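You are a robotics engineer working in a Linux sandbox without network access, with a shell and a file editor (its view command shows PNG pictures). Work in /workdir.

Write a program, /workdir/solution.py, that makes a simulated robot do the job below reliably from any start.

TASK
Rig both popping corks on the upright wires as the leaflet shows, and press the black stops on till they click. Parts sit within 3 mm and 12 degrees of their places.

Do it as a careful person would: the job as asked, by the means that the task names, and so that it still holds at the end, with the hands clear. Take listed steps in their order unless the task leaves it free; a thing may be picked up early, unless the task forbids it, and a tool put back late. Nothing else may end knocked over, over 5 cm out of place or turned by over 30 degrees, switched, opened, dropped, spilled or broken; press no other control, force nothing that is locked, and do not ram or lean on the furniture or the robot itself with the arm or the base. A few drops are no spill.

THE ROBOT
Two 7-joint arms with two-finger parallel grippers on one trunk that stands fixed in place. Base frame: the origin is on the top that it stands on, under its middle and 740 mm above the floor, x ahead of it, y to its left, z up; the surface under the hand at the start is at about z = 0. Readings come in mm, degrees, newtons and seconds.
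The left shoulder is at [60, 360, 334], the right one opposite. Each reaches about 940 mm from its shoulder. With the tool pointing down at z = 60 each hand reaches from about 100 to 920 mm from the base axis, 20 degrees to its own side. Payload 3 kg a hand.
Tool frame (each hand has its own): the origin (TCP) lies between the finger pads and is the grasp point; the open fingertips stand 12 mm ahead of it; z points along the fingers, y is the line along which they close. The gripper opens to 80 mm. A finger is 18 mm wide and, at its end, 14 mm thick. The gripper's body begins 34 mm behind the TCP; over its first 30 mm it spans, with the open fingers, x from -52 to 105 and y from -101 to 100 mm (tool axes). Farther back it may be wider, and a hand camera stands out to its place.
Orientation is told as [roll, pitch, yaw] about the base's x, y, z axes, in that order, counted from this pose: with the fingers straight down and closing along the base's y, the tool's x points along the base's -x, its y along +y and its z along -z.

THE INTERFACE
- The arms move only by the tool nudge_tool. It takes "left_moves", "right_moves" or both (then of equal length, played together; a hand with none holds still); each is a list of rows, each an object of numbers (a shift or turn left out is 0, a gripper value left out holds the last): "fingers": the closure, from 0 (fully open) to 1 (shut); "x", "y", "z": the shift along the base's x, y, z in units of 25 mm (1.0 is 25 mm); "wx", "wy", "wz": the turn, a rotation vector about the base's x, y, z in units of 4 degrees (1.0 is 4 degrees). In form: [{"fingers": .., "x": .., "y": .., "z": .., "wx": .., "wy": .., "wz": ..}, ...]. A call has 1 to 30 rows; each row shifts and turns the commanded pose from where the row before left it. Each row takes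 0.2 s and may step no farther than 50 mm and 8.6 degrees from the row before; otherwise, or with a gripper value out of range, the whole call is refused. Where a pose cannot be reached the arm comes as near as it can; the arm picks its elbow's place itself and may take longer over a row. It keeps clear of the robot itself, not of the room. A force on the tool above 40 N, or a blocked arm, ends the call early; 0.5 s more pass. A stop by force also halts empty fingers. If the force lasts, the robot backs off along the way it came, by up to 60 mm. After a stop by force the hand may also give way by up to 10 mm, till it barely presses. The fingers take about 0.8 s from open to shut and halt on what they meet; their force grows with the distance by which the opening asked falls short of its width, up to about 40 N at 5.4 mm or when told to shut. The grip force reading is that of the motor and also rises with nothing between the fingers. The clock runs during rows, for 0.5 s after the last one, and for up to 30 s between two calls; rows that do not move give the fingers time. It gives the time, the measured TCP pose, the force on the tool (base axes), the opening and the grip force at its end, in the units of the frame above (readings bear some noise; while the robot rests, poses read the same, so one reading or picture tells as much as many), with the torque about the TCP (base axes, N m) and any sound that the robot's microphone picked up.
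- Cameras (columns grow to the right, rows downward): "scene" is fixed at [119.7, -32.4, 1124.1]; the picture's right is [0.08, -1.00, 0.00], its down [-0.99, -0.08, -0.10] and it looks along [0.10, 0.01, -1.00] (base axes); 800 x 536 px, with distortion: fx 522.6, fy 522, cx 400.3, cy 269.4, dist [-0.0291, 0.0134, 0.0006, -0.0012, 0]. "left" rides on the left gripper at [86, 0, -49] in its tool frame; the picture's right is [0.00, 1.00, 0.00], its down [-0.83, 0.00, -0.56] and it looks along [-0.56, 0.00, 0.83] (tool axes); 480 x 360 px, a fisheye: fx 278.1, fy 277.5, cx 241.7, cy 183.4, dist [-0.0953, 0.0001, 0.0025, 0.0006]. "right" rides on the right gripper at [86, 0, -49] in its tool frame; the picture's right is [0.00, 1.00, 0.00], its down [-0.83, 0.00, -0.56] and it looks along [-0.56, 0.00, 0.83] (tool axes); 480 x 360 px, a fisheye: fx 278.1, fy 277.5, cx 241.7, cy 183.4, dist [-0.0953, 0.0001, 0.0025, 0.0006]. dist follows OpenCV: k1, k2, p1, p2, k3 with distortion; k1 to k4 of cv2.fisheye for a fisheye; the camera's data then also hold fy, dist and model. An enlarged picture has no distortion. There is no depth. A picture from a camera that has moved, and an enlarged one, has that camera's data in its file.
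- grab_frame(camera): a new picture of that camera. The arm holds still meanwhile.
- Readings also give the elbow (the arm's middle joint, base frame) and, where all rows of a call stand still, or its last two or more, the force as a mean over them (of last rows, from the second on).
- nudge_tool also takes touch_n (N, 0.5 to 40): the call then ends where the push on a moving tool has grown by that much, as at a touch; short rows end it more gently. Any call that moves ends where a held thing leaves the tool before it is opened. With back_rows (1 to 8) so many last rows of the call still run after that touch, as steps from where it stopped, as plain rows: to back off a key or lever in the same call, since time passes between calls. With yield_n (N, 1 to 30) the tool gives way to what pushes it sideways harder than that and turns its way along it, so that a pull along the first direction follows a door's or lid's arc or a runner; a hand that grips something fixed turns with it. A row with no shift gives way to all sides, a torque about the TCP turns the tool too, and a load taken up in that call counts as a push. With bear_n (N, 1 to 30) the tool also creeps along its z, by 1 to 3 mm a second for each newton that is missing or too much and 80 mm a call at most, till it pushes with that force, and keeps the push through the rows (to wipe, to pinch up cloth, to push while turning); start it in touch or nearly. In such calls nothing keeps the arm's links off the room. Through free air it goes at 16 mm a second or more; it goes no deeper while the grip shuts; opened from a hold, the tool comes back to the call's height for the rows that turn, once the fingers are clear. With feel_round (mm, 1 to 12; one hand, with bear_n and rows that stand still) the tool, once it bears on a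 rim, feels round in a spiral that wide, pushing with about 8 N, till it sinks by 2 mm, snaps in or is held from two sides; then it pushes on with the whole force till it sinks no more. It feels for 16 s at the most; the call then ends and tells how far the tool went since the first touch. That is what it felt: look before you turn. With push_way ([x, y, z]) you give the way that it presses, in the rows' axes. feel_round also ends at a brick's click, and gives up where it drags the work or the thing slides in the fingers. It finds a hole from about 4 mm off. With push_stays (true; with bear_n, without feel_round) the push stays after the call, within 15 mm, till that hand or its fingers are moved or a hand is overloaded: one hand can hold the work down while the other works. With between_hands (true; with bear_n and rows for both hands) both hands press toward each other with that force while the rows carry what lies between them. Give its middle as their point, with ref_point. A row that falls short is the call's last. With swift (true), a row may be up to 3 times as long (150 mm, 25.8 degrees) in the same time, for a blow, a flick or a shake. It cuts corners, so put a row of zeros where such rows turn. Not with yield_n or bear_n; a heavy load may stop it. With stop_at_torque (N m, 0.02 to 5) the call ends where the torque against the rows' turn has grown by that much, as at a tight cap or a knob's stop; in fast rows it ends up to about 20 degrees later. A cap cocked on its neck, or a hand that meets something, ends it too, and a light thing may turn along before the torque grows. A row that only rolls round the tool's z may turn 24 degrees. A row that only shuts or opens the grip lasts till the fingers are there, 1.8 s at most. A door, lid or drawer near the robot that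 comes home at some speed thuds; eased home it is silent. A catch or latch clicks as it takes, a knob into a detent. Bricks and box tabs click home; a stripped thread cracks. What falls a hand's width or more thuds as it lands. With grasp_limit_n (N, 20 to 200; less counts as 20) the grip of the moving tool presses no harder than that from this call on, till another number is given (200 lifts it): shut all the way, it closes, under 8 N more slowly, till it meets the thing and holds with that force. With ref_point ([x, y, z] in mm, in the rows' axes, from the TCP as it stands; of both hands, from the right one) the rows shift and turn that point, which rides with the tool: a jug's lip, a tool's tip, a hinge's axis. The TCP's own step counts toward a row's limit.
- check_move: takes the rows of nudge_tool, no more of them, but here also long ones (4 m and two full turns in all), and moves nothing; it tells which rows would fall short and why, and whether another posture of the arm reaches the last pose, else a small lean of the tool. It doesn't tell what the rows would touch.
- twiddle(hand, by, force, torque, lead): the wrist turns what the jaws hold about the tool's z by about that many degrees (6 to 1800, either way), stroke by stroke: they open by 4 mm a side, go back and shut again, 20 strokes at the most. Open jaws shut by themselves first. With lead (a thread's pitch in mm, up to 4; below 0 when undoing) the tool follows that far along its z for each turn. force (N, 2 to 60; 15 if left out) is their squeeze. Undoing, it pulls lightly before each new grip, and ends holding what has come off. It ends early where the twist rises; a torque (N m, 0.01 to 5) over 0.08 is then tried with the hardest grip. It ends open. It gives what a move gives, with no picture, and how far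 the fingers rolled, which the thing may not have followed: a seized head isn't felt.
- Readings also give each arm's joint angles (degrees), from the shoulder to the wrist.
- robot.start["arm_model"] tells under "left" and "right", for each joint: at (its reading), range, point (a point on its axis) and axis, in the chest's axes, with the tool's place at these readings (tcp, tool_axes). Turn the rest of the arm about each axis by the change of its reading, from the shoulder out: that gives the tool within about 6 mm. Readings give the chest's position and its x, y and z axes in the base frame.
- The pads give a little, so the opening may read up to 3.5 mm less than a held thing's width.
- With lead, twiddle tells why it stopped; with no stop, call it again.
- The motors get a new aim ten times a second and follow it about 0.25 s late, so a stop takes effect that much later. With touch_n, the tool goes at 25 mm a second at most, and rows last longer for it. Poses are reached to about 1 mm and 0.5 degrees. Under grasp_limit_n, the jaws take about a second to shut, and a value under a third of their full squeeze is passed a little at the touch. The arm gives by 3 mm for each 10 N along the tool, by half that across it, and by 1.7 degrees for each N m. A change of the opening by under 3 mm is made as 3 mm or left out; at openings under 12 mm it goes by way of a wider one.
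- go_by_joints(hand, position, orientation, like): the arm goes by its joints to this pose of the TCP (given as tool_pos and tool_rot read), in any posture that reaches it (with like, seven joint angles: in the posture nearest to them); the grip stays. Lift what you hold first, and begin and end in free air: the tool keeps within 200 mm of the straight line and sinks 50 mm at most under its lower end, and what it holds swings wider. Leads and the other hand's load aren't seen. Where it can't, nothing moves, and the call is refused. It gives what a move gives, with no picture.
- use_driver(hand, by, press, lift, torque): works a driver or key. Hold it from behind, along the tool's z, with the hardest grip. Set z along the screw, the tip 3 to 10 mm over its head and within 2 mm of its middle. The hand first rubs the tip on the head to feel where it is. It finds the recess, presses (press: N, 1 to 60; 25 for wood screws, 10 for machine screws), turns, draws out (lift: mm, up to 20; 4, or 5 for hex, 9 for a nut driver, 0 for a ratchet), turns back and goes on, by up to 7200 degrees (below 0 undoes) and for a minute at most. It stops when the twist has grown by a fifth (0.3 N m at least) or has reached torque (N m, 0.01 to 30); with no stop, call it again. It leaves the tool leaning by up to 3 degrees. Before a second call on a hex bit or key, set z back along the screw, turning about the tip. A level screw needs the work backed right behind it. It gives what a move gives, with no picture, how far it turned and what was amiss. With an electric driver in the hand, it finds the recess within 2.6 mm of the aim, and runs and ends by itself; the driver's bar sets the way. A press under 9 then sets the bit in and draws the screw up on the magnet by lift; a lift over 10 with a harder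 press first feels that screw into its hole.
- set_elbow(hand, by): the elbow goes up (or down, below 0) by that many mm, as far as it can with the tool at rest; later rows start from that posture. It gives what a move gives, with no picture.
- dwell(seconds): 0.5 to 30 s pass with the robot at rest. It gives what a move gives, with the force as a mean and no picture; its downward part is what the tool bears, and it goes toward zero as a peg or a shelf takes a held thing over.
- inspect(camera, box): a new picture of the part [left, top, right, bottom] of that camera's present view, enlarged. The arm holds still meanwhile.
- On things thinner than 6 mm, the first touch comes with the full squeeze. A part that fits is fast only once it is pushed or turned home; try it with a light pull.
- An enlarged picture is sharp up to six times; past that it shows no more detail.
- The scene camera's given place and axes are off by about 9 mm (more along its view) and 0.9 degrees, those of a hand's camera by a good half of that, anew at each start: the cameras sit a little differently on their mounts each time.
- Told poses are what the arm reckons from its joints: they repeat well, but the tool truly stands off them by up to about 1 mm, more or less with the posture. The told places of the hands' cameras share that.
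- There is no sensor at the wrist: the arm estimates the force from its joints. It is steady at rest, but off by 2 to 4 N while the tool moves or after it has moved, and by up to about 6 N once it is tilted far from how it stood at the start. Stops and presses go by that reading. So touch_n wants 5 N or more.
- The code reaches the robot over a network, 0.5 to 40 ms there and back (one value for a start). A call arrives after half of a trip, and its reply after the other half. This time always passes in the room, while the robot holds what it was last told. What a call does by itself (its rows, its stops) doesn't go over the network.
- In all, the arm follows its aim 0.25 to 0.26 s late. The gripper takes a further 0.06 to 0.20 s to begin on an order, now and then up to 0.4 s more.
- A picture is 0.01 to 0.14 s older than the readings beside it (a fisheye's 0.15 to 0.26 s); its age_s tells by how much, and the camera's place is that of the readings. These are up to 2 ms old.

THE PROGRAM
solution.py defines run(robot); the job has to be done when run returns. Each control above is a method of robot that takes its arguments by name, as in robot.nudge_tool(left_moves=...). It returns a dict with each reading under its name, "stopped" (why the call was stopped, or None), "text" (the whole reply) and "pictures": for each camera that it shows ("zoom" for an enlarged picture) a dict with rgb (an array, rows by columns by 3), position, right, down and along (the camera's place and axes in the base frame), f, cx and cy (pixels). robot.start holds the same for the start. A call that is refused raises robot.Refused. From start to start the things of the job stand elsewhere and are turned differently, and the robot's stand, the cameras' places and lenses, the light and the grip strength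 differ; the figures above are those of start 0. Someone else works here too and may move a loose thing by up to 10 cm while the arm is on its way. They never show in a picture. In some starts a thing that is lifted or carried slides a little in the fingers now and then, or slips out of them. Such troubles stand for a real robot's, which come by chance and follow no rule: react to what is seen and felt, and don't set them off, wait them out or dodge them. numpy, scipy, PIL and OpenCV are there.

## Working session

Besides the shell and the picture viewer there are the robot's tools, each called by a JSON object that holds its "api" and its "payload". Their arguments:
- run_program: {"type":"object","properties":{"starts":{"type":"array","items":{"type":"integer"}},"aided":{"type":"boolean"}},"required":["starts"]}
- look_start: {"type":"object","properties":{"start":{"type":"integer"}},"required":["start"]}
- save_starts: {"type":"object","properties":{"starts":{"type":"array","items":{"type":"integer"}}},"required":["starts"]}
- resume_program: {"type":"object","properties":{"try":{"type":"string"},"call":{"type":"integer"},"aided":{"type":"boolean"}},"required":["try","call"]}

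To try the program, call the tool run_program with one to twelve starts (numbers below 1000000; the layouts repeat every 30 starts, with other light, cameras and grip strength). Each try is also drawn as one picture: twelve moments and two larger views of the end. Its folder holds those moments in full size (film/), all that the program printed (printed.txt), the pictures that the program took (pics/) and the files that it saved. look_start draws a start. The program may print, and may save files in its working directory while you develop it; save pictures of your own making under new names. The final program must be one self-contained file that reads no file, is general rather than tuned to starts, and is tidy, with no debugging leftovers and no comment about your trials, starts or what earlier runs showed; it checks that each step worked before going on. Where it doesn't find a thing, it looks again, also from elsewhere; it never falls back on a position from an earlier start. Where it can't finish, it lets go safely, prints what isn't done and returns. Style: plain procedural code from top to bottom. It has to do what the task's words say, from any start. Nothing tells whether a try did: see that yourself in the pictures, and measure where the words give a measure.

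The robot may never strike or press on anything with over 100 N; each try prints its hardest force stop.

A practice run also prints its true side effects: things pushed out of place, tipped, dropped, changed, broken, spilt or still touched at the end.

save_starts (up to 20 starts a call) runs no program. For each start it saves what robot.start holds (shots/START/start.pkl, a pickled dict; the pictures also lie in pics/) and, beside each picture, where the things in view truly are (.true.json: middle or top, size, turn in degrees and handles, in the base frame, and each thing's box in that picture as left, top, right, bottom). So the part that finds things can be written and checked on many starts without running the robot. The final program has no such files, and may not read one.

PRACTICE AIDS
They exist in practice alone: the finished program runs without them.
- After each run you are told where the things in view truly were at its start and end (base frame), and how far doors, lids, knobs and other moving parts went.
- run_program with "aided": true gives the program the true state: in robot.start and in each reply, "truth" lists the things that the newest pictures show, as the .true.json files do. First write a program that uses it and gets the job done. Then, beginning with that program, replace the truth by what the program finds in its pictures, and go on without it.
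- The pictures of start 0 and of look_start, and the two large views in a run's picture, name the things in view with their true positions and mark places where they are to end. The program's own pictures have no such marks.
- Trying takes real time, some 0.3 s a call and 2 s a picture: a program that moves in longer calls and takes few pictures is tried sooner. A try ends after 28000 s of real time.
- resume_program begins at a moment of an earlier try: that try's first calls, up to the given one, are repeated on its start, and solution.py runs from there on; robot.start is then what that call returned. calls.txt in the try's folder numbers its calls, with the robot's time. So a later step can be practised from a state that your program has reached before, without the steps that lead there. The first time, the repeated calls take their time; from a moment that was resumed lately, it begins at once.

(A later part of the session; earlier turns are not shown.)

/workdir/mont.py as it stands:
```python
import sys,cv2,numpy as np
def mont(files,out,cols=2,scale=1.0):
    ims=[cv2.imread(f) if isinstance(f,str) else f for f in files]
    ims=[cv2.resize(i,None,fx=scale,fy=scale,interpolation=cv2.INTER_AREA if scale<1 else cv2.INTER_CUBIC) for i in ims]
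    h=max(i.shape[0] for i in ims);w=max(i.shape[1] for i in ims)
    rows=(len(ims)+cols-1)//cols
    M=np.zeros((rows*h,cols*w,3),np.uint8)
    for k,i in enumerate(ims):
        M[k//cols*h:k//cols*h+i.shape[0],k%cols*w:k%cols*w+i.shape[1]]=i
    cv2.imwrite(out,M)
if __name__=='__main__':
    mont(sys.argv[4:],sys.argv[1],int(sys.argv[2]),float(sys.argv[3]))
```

View /workdir/v/a.png

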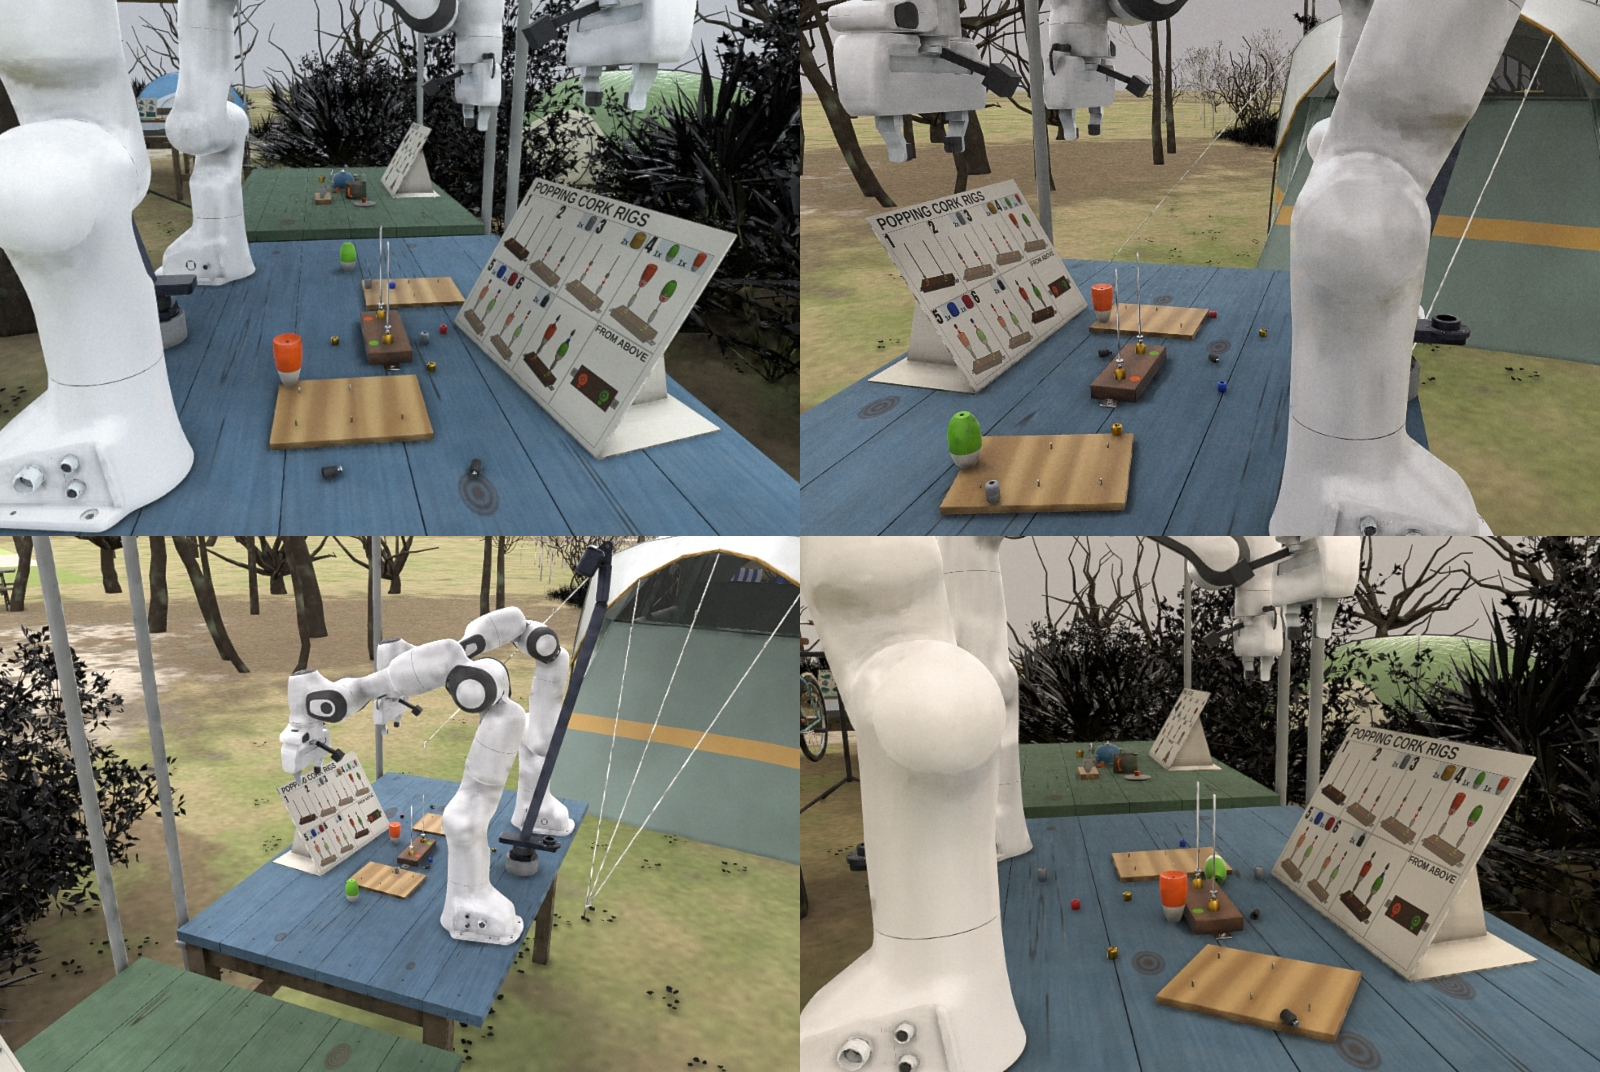

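View /workdir/v/b.png

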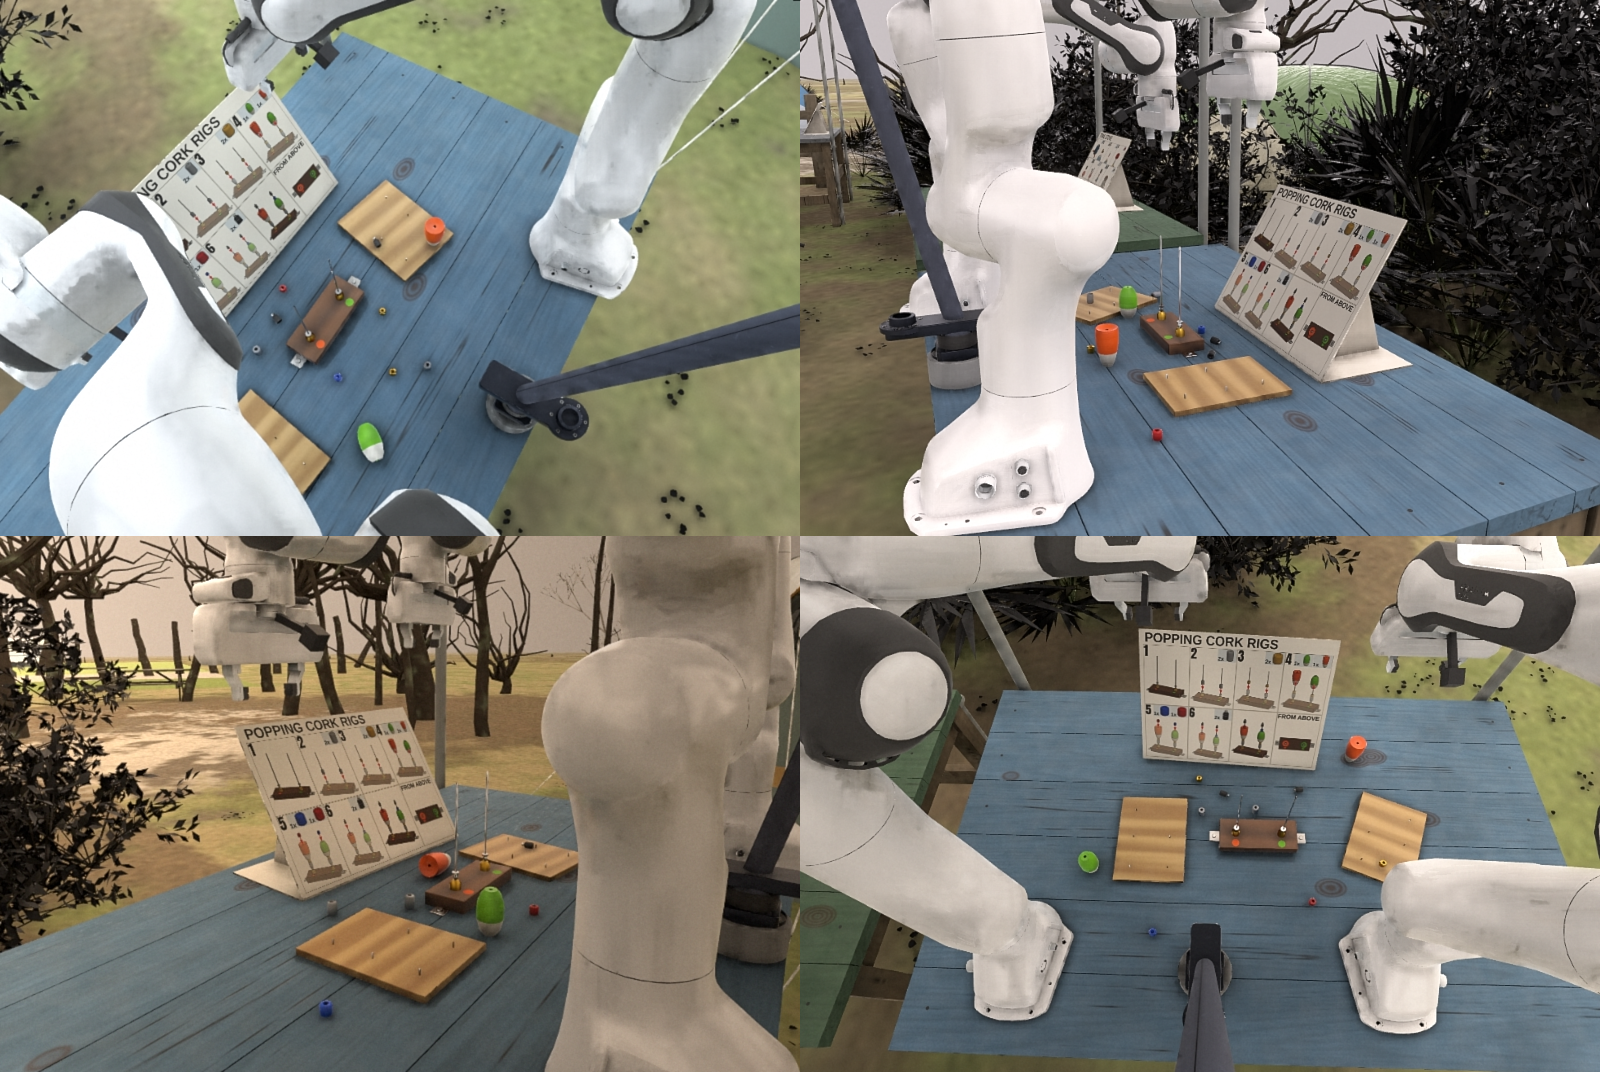

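```bash
cd /workdir; cat > solution.py <<'E'
import numpy as np
def run(robot):
    print(robot.start.get('truth'))
    for box in [[330,85,440,165],[430,85,545,165],[330,160,440,240],[430,160,545,240],[390,230,520,330]]:
        r=robot.inspect(camera='scene',box=box)
        print(r['text'], r['pictures']['zoom']['rgb'].shape)
E
```

```text
(no output)
```

{"api": "run_program", "payload": {"starts": [22], "aided": true}}

```text
start 22: the program ran to its end; ended at 0 s after 5 calls; force stops 0; side effects: none; picture: runs/004_start22/film.png
truly, at the start (base frame, mm): egg weight middle [345.0, 16.0, 11.0], turned -3.0 degrees; brass bead middle [229.0, -375.0, 17.0], turned -8.0 degrees; orange popping cork middle [508.0, -345.0, 33.0], turned -156.0 degrees; red bead middle [145.0, -219.0, 7.0], turned 110.0 degrees; egg weight middle [355.0, -106.0, 11.0], turned -10.0 degrees; brass bead middle [435.0, 25.0, 7.0], turned 35.0 degrees; green popping cork middle [209.0, 249.0, 33.0], turned 42.0 degrees; blue bead middle [74.0, 106.0, 7.0], turned -132.0 degrees; line stop middle [396.0, -36.0, 7.0], turned -113.0 degrees; line stop middle [413.0, -209.0, 7.0], turned 96.0 degrees; cork leaflet middle [577.0, -50.0, 133.0], turned -93.0 degrees; bead peg board middle [290.0, -395.0, 9.0], turned -112.0 degrees
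truly, at the end (base frame, mm): egg weight middle [345.0, 16.0, 11.0], turned -3.0 degrees; brass bead middle [229.0, -375.0, 17.0], turned -8.0 degrees; orange popping cork middle [508.0, -345.0, 33.0], turned -156.0 degrees; red bead middle [145.0, -219.0, 7.0], turned 110.0 degrees; egg weight middle [355.0, -106.0, 11.0], turned -10.0 degrees; brass bead middle [435.0, 25.0, 7.0], turned 35.0 degrees; green popping cork middle [209.0, 249.0, 33.0], turned 42.0 degrees; blue bead middle [74.0, 106.0, 7.0], turned -132.0 degrees; line stop middle [396.0, -36.0, 7.0], turned -113.0 degrees; line stop middle [413.0, -209.0, 7.0], turned 96.0 degrees; cork leaflet middle [577.0, -50.0, 133.0], turned -93.0 degrees; bead peg board middle [290.0, -395.0, 9.0], turned -112.0 degrees
[{'name': 'egg weight', 'centre': [345.0, 16.0, 11.0], 'size': [15.0, 15.0, 22.0], 'yaw': -3.0, 'tilt': 0, 'foot_top_z': [0.0, 22.0]}, {'name': 'brass bead', 'centre': [229.0, -375.0, 17.0], 'size': [14.0, 14.0, 13.0], 'yaw': -8.0, 'tilt': 0, 'foot_top_z': [10.0, 23.0]}, {'name': 'orange popping cork', 'centre': [508.0, -345.0, 33.0], 'size': [40.0, 38.0, 66.0], 'yaw': -156.0, 'tilt': 0, 'foot_top_z': [0.0, 66.0]}, {'name': 'red bead', 'centre': [145.0, -219.0, 7.0], 'size': [14.0, 14.0, 14.0], 'yaw': 110.0, 'tilt': 0, 'foot_top_z': [0.0, 14.0]}, {'name': 'egg weight', 'centre': [355.0, -106.0, 11.0], 'size': [15.0, 15.0, 22.0], 'yaw': -10.0, 'tilt': 0, 'foot_top_z': [0.0, 22.0]}, {'name': 'brass bead', 'centre': [435.0, 25.0, 7.0], 'size': [14.0, 14.0, 13.0], 'yaw': 35.0, 'tilt': 0, 'foot_top_z': [0.0, 13.0]}, {'name': 'green popping cork', 'centre': [209.0, 249.0, 33.0], 'size': [38.0, 36.0, 66.0], 'yaw': 42.0, 'tilt': 0, 'foot_top_z': [0.0, 66.0]}, {'name': 'blue bead', 'centre': [74.0, 106.0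, 7.0], 'size': [14.0, 14.0, 14.0], 'yaw': -132.0, 'tilt': 0, 'foot_top_z': [0.0, 14.0]}, {'name': 'line stop', 'centre': [396.0, -36.0, 7.0], 'size': [13.0, 13.0, 22.0], 'yaw': -113.0, 'tilt': 90, 'foot_top_z': [0.0, 13.0]}, {'name': 'line stop', 'centre': [413.0, -209.0, 7.0], 'size': [13.0, 13.0, 22.0], 'yaw': 96.0, 'tilt': 90, 'foot_top_z': [0.0, 13.0]}, {'name': 'cork leaflet', 'centre': [577.0, -50.0, 133.0], 'size': [420.0, 193.0, 265.0], 'yaw': -93.0, 'tilt': 0, 'foot_top_z': [0.0, 265.0]}, {'name': 'bead peg board', 'centre': [290.0, -395.0, 9.0], 'size': [150.0, 200.0, 18.0], 'yaw': -112.0, 'tilt': 0, 'foot_top_z': [0.0, 18.0]}]
6.63 times; it has an f, cx and cy of its own (538, 800, 3)
6.58 times; it has an f, cx and cy of its own (538, 800, 3)
6.69 times; it has an f, cx and cy of its own (538, 800, 3)
6.66 times; it has an f, cx and cy of its own (538, 800, 3)
5.35 times; it has an f, cx and cy of its own (538, 800, 3)
```

```bash
cd /workdir; ls -R runs/004_start22; python3 mont.py v/a.png 2 1 runs/004_start22/pics/00[1-4]_zoom.png
```

```text
runs/004_start22:
calls.txt
film
film.png
pics
printed.txt
solution.py

runs/004_start22/film:
00_0s.png
01_0s.png
02_0s.png
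03_0s.png
04_0s.png
05_0s.png
06_0s.png
07_0s.png
08_0s.png
09_0s.png
10_0s.png
11_0s.png

runs/004_start22/pics:
000_left.json
000_left.png
000_right.json
000_right.png
000_scene.json
000_scene.png
001_zoom.json
001_zoom.png
002_zoom.json
002_zoom.png
003_zoom.json
003_zoom.png
004_zoom.json
004_zoom.png
005_zoom.json
005_zoom.png
```

View /workdir/v/a.png

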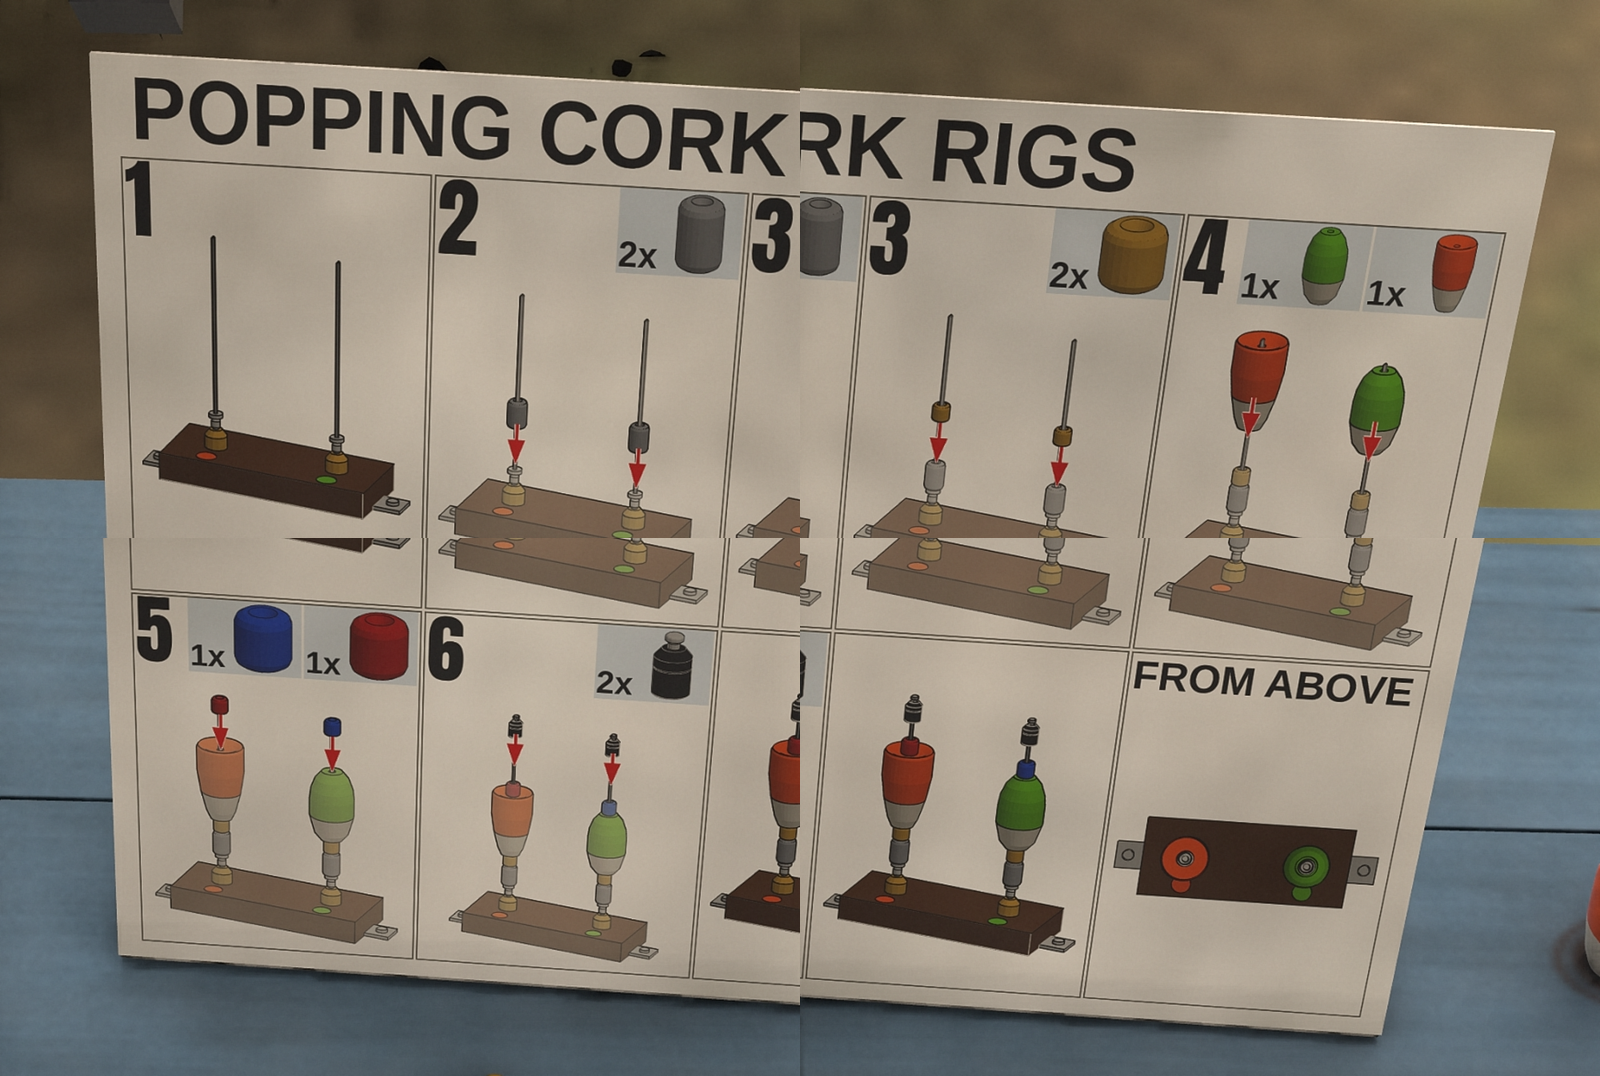

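View /workdir/runs/004_start22/film.png

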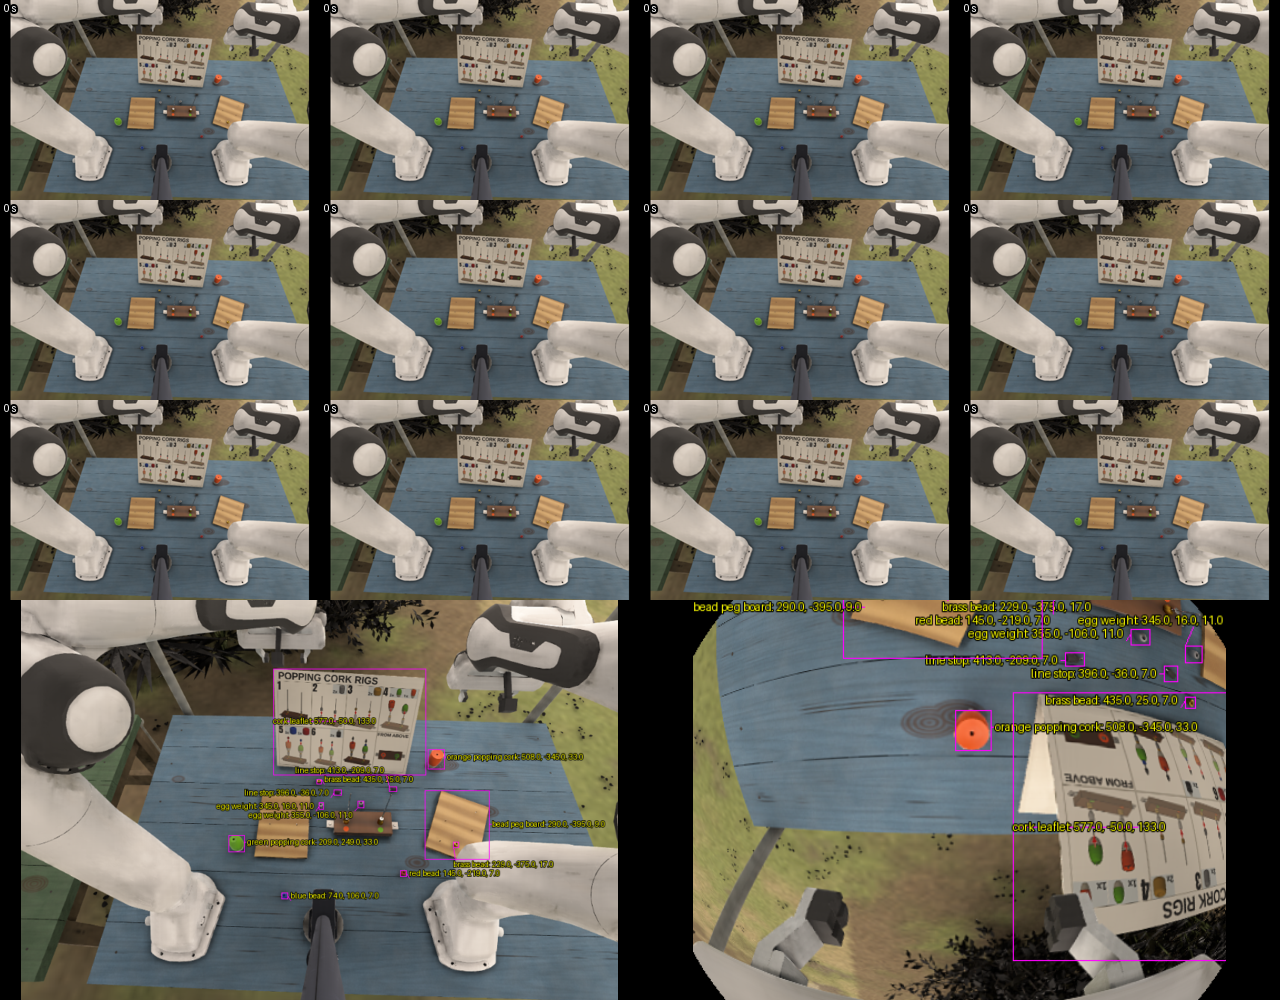

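```bash
cd /workdir; cat runs/004_start22/pics/001_zoom.json; cat runs/004_start22/pics/000_scene.json; cat runs/004_start22/calls.txt; cat > xlib.py <<'E'
import numpy as np, cv2, time, pickle
from scipy.spatial.transform import Rotation as Rot
R0=np.diag([-1.,1,-1])
S={}
def Rof(rot): return Rot.from_euler('xyz',rot,degrees=True).as_matrix()@R0
def pose(h): return np.array(S['r'][h+'_tool_pos'],float),Rof(S['r'][h+'_tool_rot'])
def rows_to(p0,Ra,p1,Rb,step=40,turn=8,fingers=None):
    w=Rot.from_matrix(Rb@Ra.T).as_rotvec(degrees=True); d=np.array(p1,float)-p0
    n=int(max(1,np.ceil(np.linalg.norm(d)/step),np.ceil(np.linalg.norm(w)/turn)))
    row=dict(zip(['x','y','z','wx','wy','wz'],map(float,np.r_[d/n/25,w/n/4])))
    if fingers is not None: row['fingers']=fingers
    return [dict(row) for _ in range(n)]
def go(h,p,R=None,step=40,turn=8,fingers=None,**kw):
    p0,Ra=pose(h)
    if R is None: R=Ra
    rows=rows_to(p0,Ra,p,R,step,turn,fingers)
    for i in range(0,len(rows),30):
        t=time.time()
        S['r']=S['robot'].nudge_tool(**{h+'_moves':rows[i:i+30]},**kw)
        r=S['r'];p1,R1=pose(h)
        print('go',h,np.round(p,1),'err',np.round(p1-p,1),np.round(Rot.from_matrix(R1@R.T).as_rotvec(degrees=True),1),'F',r[h+'_force'],'w',r[h+'_grip_width'],r['stopped'],list(r.get('pictures',{})),'%.1fs'%(time.time()-t))
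    return S['r']
def grip(h,f,**kw):
    S['r']=r=S['robot'].nudge_tool(**{h+'_moves':[{'fingers':f}]},**kw)
    print('grip',f,r[h+'_grip_width'],r[h+'_grasp_force'],r[h+'_force'],r['stopped'])
    return r
CAM=np.array([86,0,-49.]); ALONG=np.array([-.5615,0,.8275]); DOWN=np.array([-.8275,0,-.5615])
def campix(h,X):
    p,R=pose(h); q=R.T@(np.array(X,float)-p)-CAM
    x,y,z=q[1],q@DOWN,q@ALONG
    r=np.hypot(x,y);th=np.arctan2(r,z);td=th*(1-.0953*th**2)
    return 241.7+278*td*x/max(r,1e-9),183.4+278*td*y/max(r,1e-9)
def zoom(h,X,half=40):
    u,v=campix(h,X)
    u=min(max(u,half),480-half);v=min(max(v,half*.75),360-half*.75)
    t=time.time()
    r=S['robot'].inspect(camera=h,box=[int(u-half),int(v-half*.75),int(u+half),int(v+half*.75)])
    print('zoom',h,np.round(X),r['text'][:12],r['pictures']['zoom']['rgb'].shape,'%.1fs'%(time.time()-t))
    return r['pictures']['zoom']
def aim(h,X,dist,az,el,**kw):
    "camera at dist from X, in direction az (deg, from X to camera) and elevation el"
    a,e=np.radians([az,el]); d=np.array([np.cos(a)*np.cos(e),np.sin(a)*np.cos(e),np.sin(e)])
    R=Rof([0,el-55.84,az-180]); c=np.array(X,float)+dist*d
    return go(h,c-R@CAM,R,**kw)
def begin(robot):
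    S['robot']=robot;S['r']=robot.start
E
cat > x1.py <<'E'
def run(robot):
    begin(robot)
    r=go('right',[400,-200,330])
    print(r['text'])
    print({k:v for k,v in r.items() if k not in('text','pictures')})
    go('left',[400,400,330])
    aim('right',[380,-50,150],260,-120,35)
    r=robot.grab_frame(camera='right');print(r['text'],r.keys())
    zoom('right',[380,-55,185],40)
    zoom('right',[380,-55,40],50)
    zoom('right',[380,-10,100],130)
    aim('right',[520,-141,7],170,-150,60)
    zoom('right',[520,-141,7],40)
    zoom('right',[546,-227,33],70)
    aim('right',[330,-109,7],170,-100,60)
    zoom('right',[330,-109,7],40)
    p,R=pose('right')
    grip('right',0.8)
    zoom('right',p,100)
    r=robot.grab_frame(camera='right')
    p0,Ra=pose('right')
    r=robot.check_move(right_moves=rows_to(p0,Ra,[60,-16,33],R0,step=500,turn=90));print(r)
E
cat xlib.py x1.py > solution.py
```

```text
{"position": [-90.2, 2.3, 882.6], "right": [0.033, -0.9995, 0.0], "down": [-0.8852, -0.0292, -0.4643], "along": [0.4641, 0.0153, -0.8857], "f": 2832.3, "cx": 501.2, "cy": 1232.2, "age_s": 0.121}{"position": [-90.2, 2.3, 882.6], "right": [0.033, -0.9995, 0.0], "down": [-0.8852, -0.0292, -0.4643], "along": [0.4641, 0.0153, -0.8857], "f": 427.1, "cx": 400.3, "cy": 269.4, "fy": 426.6, "dist": [-0.0291, 0.0134, 0.0006, -0.0012, 0], "model": "radial", "age_s": 0.105}1 0.1 s inspect
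2 0.1 s inspect
3 0.1 s inspect
4 0.2 s inspect
5 0.2 s inspect
```

{"api": "run_program", "payload": {"starts": [0], "aided": true}}

```text
start 0: the program ran to its end; ended at 9 s after 16 calls; force stops 1, the hardest at 74 N; side effects: none; picture: runs/005_start0/film.png
truly, at the start (base frame, mm): egg weight middle [254.0, 246.0, 11.0], turned -106.0 degrees; brass bead middle [362.0, -431.0, 7.0], turned 117.0 degrees; orange popping cork middle [546.0, -227.0, 33.0], turned 45.0 degrees; red bead middle [165.0, -229.0, 7.0], turned 94.0 degrees; egg weight middle [514.0, 166.0, 11.0], turned 99.0 degrees; brass bead middle [330.0, -109.0, 7.0], turned -175.0 degrees; green popping cork middle [137.0, 75.0, 33.0], turned 79.0 degrees; blue bead middle [205.0, 235.0, 7.0], turned 49.0 degrees; line stop middle [249.0, 18.0, 7.0], turned 19.0 degrees; line stop middle [520.0, -141.0, 7.0], turned 87.0 degrees; cork peg board middle [380.0, 225.0, 9.0], turned -90.0 degrees; cork leaflet middle [669.0, 81.0, 133.0], turned -85.0 degrees; bead peg board middle [380.0, -245.0, 9.0], turned -90.0 degrees
truly, at the end (base frame, mm): egg weight middle [254.0, 246.0, 11.0], turned -106.0 degrees; orange popping cork middle [546.0, -227.0, 33.0], turned 45.0 degrees; red bead middle [165.0, -229.0, 7.0], turned 94.0 degrees; egg weight middle [514.0, 166.0, 11.0], turned 99.0 degrees; brass bead middle [330.0, -109.0, 7.0], turned -175.0 degrees; green popping cork middle [137.0, 75.0, 33.0], turned 79.0 degrees; blue bead middle [205.0, 235.0, 7.0], turned 49.0 degrees; line stop middle [249.0, 18.0, 7.0], turned 19.0 degrees; line stop middle [520.0, -141.0, 7.0], turned 87.0 degrees; bead peg board middle [380.0, -245.0, 9.0], turned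 -90.0 degrees; cork leaflet middle [669.0, 81.0, 133.0], turned -85.0 degrees; cork peg board middle [380.0, 225.0, 9.0], turned -90.0 degrees
ow 4 (right hand): the force on the tool passed its limit at 74 N (the readings are from after the stop); the commanded pose is now the measured one [] 0.7s
zoom right [ 330 -109    7] 2.19 times;  (480, 480, 3) 0.6s
grip 0.8 16.0 0.0 [2.1, -1.2, 1.2] None
zoom right [ 463. -134.  100.] 1.79 times;  (480, 480, 3) 0.7s
{'stopped': None, 'text': "right hand would fall short: row 1 (row 1: the arm would meet the robot's body; short by 55.0 mm and 6.0 degrees; no clear posture reaches the last pose from here)", 'right hand would fall short': "row 1 (row 1: the arm would meet the robot's body; short by 55.0 mm and 6.0 degrees; no clear posture reaches the last pose from here)", 'truth': [{'name': 'egg weight', 'centre': [254.0, 246.0, 11.0], 'size': [15.0, 15.0, 22.0], 'yaw': -106.0, 'tilt': 0, 'foot_top_z': [0.0, 22.0]}, {'name': 'brass bead', 'centre': [362.0, -431.0, 7.0], 'size': [14.0, 14.0, 13.0], 'yaw': 117.0, 'tilt': 0, 'foot_top_z': [0.0, 13.0]}, {'name': 'orange popping cork', 'centre': [546.0, -227.0, 33.0], 'size': [40.0, 38.0, 66.0], 'yaw': 45.0, 'tilt': 0, 'foot_top_z': [0.0, 66.0]}, {'name': 'red bead', 'centre': [165.0, -229.0, 7.0], 'size': [14.0, 14.0, 14.0], 'yaw': 94.0, 'tilt': 0, 'foot_top_z': [0.0, 14.0]}, {'name': 'egg weight', 'centre': [514.0, 166.0, 11.0], 'size': [15.0, 15.0, 22.0], 'yaw': 99.0, 'tilt': 0, 'foot_top_z': [0.0, 22.0]}, {'name': 'brass bead', 'centre': [330.0, -109.0, 7.0], 'size': [14.0, 14.0, 13.0], 'yaw': -175.0, 'tilt': 0, 'foot_top_z': [0.0, 13.0]}, {'name': 'green popping cork', 'centre': [137.0, 75.0, 33.0], 'size': [38.0, 36.0, 66.0], 'yaw': 79.0, 'tilt': 0, 'foot_top_z': [0.0, 66.0]},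 {'name': 'blue bead', 'centre': [205.0, 235.0, 7.0], 'size': [14.0, 14.0, 14.0], 'yaw': 49.0, 'tilt': 0, 'foot_top_z': [0.0, 14.0]}, {'name': 'line stop', 'centre': [249.0, 18.0, 7.0], 'size': [13.0, 13.0, 22.0], 'yaw': 19.0, 'tilt': 90, 'foot_top_z': [0.0, 13.0]}, {'name': 'line stop', 'centre': [520.0, -141.0, 7.0], 'size': [13.0, 13.0, 22.0], 'yaw': 87.0, 'tilt': 90, 'foot_top_z': [0.0, 13.0]}, {'name': 'bead peg board', 'centre': [380.0, -245.0, 9.0], 'size': [150.0, 200.0, 18.0], 'yaw': -90.0, 'tilt': 0, 'foot_top_z': [0.0, 18.0]}, {'name': 'cork leaflet', 'centre': [669.0, 81.0, 133.0], 'size': [420.0, 193.0, 265.0], 'yaw': -85.0, 'tilt': 0, 'foot_top_z': [0.0, 265.0]}, {'name': 'cork peg board', 'centre': [380.0, 225.0, 9.0], 'size': [150.0, 200.0, 18.0], 'yaw': -90.0, 'tilt': 0, 'foot_top_z': [0.0, 18.0]}], 'pictures': {}}
```

```bash
cd /workdir; cut -c1-330 runs/005_start0/printed.txt | head -45; ls runs/005_start0/pics | grep png; cat runs/005_start0/pics/004_zoom.json; python3 mont.py v/a.png 3 1 runs/005_start0/pics/0{03,04,05,06,08,09}*.png
```

```text
go right [ 400 -200  330] err [-0.7  0.1 -0.5] [ 0.  -0.2  0. ] F [0.7, 0.2, 1.9] w 80.0 None [] 0.9s
clock: 1.6
left_tool_pos: [478.2, 326.8, 340.2]
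left_tool_rot: [0.0, -0.1, 0.0]
left_force: [-0.4, -0.7, 0.3]
left_torque: [0.04, -0.02, -0.02]
left_grip_width: 80.0
left_grasp_force: 0.1
left_joint angles: [3.6, -22.7, 0.8, 141.1, 0.4, 61.5, 4.2]
left_elbow: [13.9, 362.0, 657.0]
right_tool_pos: [399.3, -199.9, 329.5]
right_tool_rot: [0.0, -0.2, 0.0]
right_force: [0.7, 0.2, 1.9]
right_torque: [0.01, 0.12, 0.1]
right_grip_width: 80.0
right_grasp_force: 0.1
right_joint angles: [18.4, -30.9, 6.4, 149.3, 3.7, 61.2, 22.1]
right_elbow: [-29.8, -379.8, 647.0]
right joints allow a turn about the tool's z of: [130.0, -290.0]
chest position: [-0.1, -0.0, 334.1]
chest axes: [[1.0, 0.0, 0.0], [0.0, 1.0, 0.0], [0.0, 0.0, 1.0]]
{'stopped': None, 'clock': 1.6, 'left_tool_pos': [478.2, 326.8, 340.2], 'left_tool_rot': [0.0, -0.1, 0.0], 'left_force': [-0.4, -0.7, 0.3], 'left_torque': [0.04, -0.02, -0.02], 'left_grip_width': 80.0, 'left_grasp_force': 0.1, 'left_joint angles': [3.6, -22.7, 0.8, 141.1, 0.4, 61.5, 4.2], 'left_elbow': [13.9, 362.0, 657.0], 'rig
go left [400 400 330] err [-0.6  0.  -0.2] [-0.1 -0.  -0. ] F [0.5, -0.2, -0.4] w 80.0 None [] 0.7s
go right [ 322.4 -149.7  283.9] err [-0.5 -0.1  1. ] [ 0.1 -0.1 -0.1] F [0.2, -1.0, 0.2] w 80.0 None [] 1.2s
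taken dict_keys(['stopped', 'text', 'taken', 'truth', 'pictures'])
zoom right [380 -55 185] 5.83 times;  (480, 480, 3) 0.5s
zoom right [380 -55  40] 4.36 times;  (480, 480, 3) 0.5s
zoom right [380 -10 100] 1.50 times;  (480, 480, 3) 0.6s
go right [ 517.6 -142.4   99.1] err [ 0.4 -0.3 -0.6] [-0.1  0.2 -0. ] F [0.5, -0.1, 1.3] w 80.0 None [] 1.1s
zoom right [ 520 -141    7] 5.92 times;  (480, 480, 3) 0.8s
zoom right [ 546 -227   33] 1.92 times;  (480, 480, 3) 0.5s
go right [ 329.5 -111.7   99.1] err [133.5 -22.8   0.7] [  0.1  -0.2 -34.9] F [1.7, -1.0, 0.0] w 80.0 stopped in row 4 (right hand): the force on the tool passed its limit at 74 N (the readings are from after the stop); the commanded pose is now the measured one [] 0.7s
zoom right [ 330 -109    7] 2.19 times;  (480, 480, 3) 0.6s
grip 0.8 16.0 0.0 [2.1, -1.2, 1.2] None
zoom right [ 463. -134.  100.] 1.79 times;  (480, 480, 3) 0.7s
{'stopped': None, 'text': "right hand would fall short: row 1 (row 1: the arm would meet the robot's body; short by 55.0 mm and 6.0 degrees; no clear posture reaches the last pose from here)", 'right hand would fall short': "row 1 (row 1: the arm would meet the robot's body; short by 55.0 mm and 6.0 degrees; no clear posture rea
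000_left.png
000_right.png
000_scene.png
004_right.png
005_zoom.png
006_zoom.png
007_zoom.png
010_zoom.png
011_zoom.png
013_zoom.png
015_zoom.png
016_right.pngcat: runs/005_start0/pics/004_zoom.json: No such file or directory
[ WARN:0@0.008] global loadsave.cpp:275 findDecoder imread_('runs/005_start0/pics/003*.png'): can't open/read file: check file path/integrity
[ WARN:0@0.030] global loadsave.cpp:275 findDecoder imread_('runs/005_start0/pics/008*.png'): can't open/read file: check file path/integrity
[ WARN:0@0.030] global loadsave.cpp:275 findDecoder imread_('runs/005_start0/pics/009*.png'): can't open/read file: check file path/integrity
Traceback (most recent call last):
  File "/workdir/mont.py", line 12, in <module>
    mont(sys.argv[4:],sys.argv[1],int(sys.argv[2]),float(sys.argv[3]))
    ~~~~^^^^^^^^^^^^^^^^^^^^^^^^^^^^^^^^^^^^^^^^^^^^^^^^^^^^^^^^^^^^^^
  File "/workdir/mont.py", line 4, in mont
    ims=[cv2.resize(i,None,fx=scale,fy=scale,interpolation=cv2.INTER_AREA if scale<1 else cv2.INTER_CUBIC) for i in ims]
         ~~~~~~~~~~^^^^^^^^^^^^^^^^^^^^^^^^^^^^^^^^^^^^^^^^^^^^^^^^^^^^^^^^^^^^^^^^^^^^^^^^^^^^^^^^^^^^^^^
cv2.error: OpenCV(4.12.0) /io/opencv/modules/imgproc/src/resize.cpp:4208: error: (-215:Assertion failed) !ssize.empty() in function 'resize'
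```

View /workdir/v/a.png

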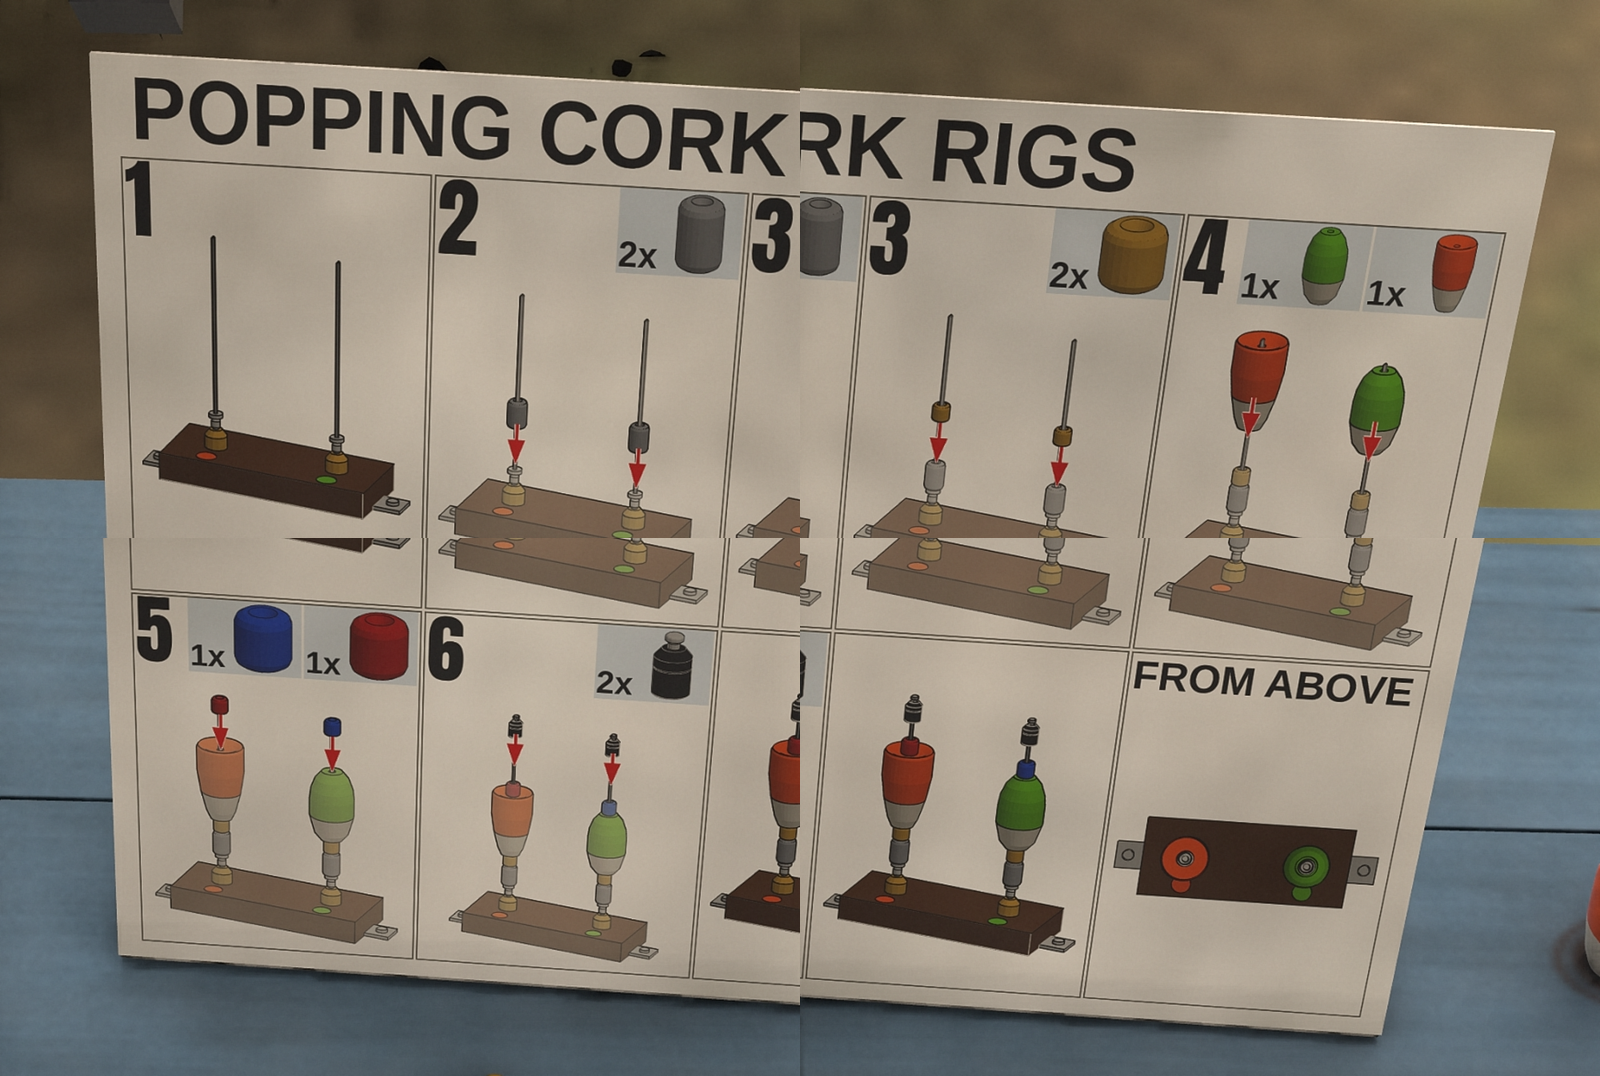

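```bash
cd /workdir/runs/005_start0/pics; cat 004_right.json 005_zoom.json 007_zoom.json; python3 /workdir/mont.py /workdir/v/a.png 4 1 004*png 005*png 006*png 007*png 010*png 011*png 015*png 016*png
```

```text
{"position": [272.3, -236.0, 299.8], "right": [-0.8654, 0.5012, 0.0008], "down": [0.2867, 0.4937, 0.821], "along": [0.4111, 0.7106, -0.571], "f": 278.1, "cx": 241.7, "cy": 183.4, "fy": 277.5, "dist": [-0.0953, 0.0001, 0.0025, 0.0006], "model": "fisheye", "age_s": 0.216}{"position": [272.3, -236.0, 299.8], "right": [-0.8654, 0.5011, 0.0008], "down": [0.2867, 0.4937, 0.821], "along": [0.411, 0.7106, -0.571], "f": 1620.8, "cx": 262.1, "cy": 67.7, "age_s": 0.236}{"position": [272.4, -236.1, 299.8], "right": [-0.8657, 0.5005, 0.0005], "down": [0.2861, 0.494, 0.821], "along": [0.4107, 0.7109, -0.5709], "f": 415.8, "cx": 199.6, "cy": 282.2, "age_s": 0.233}
```

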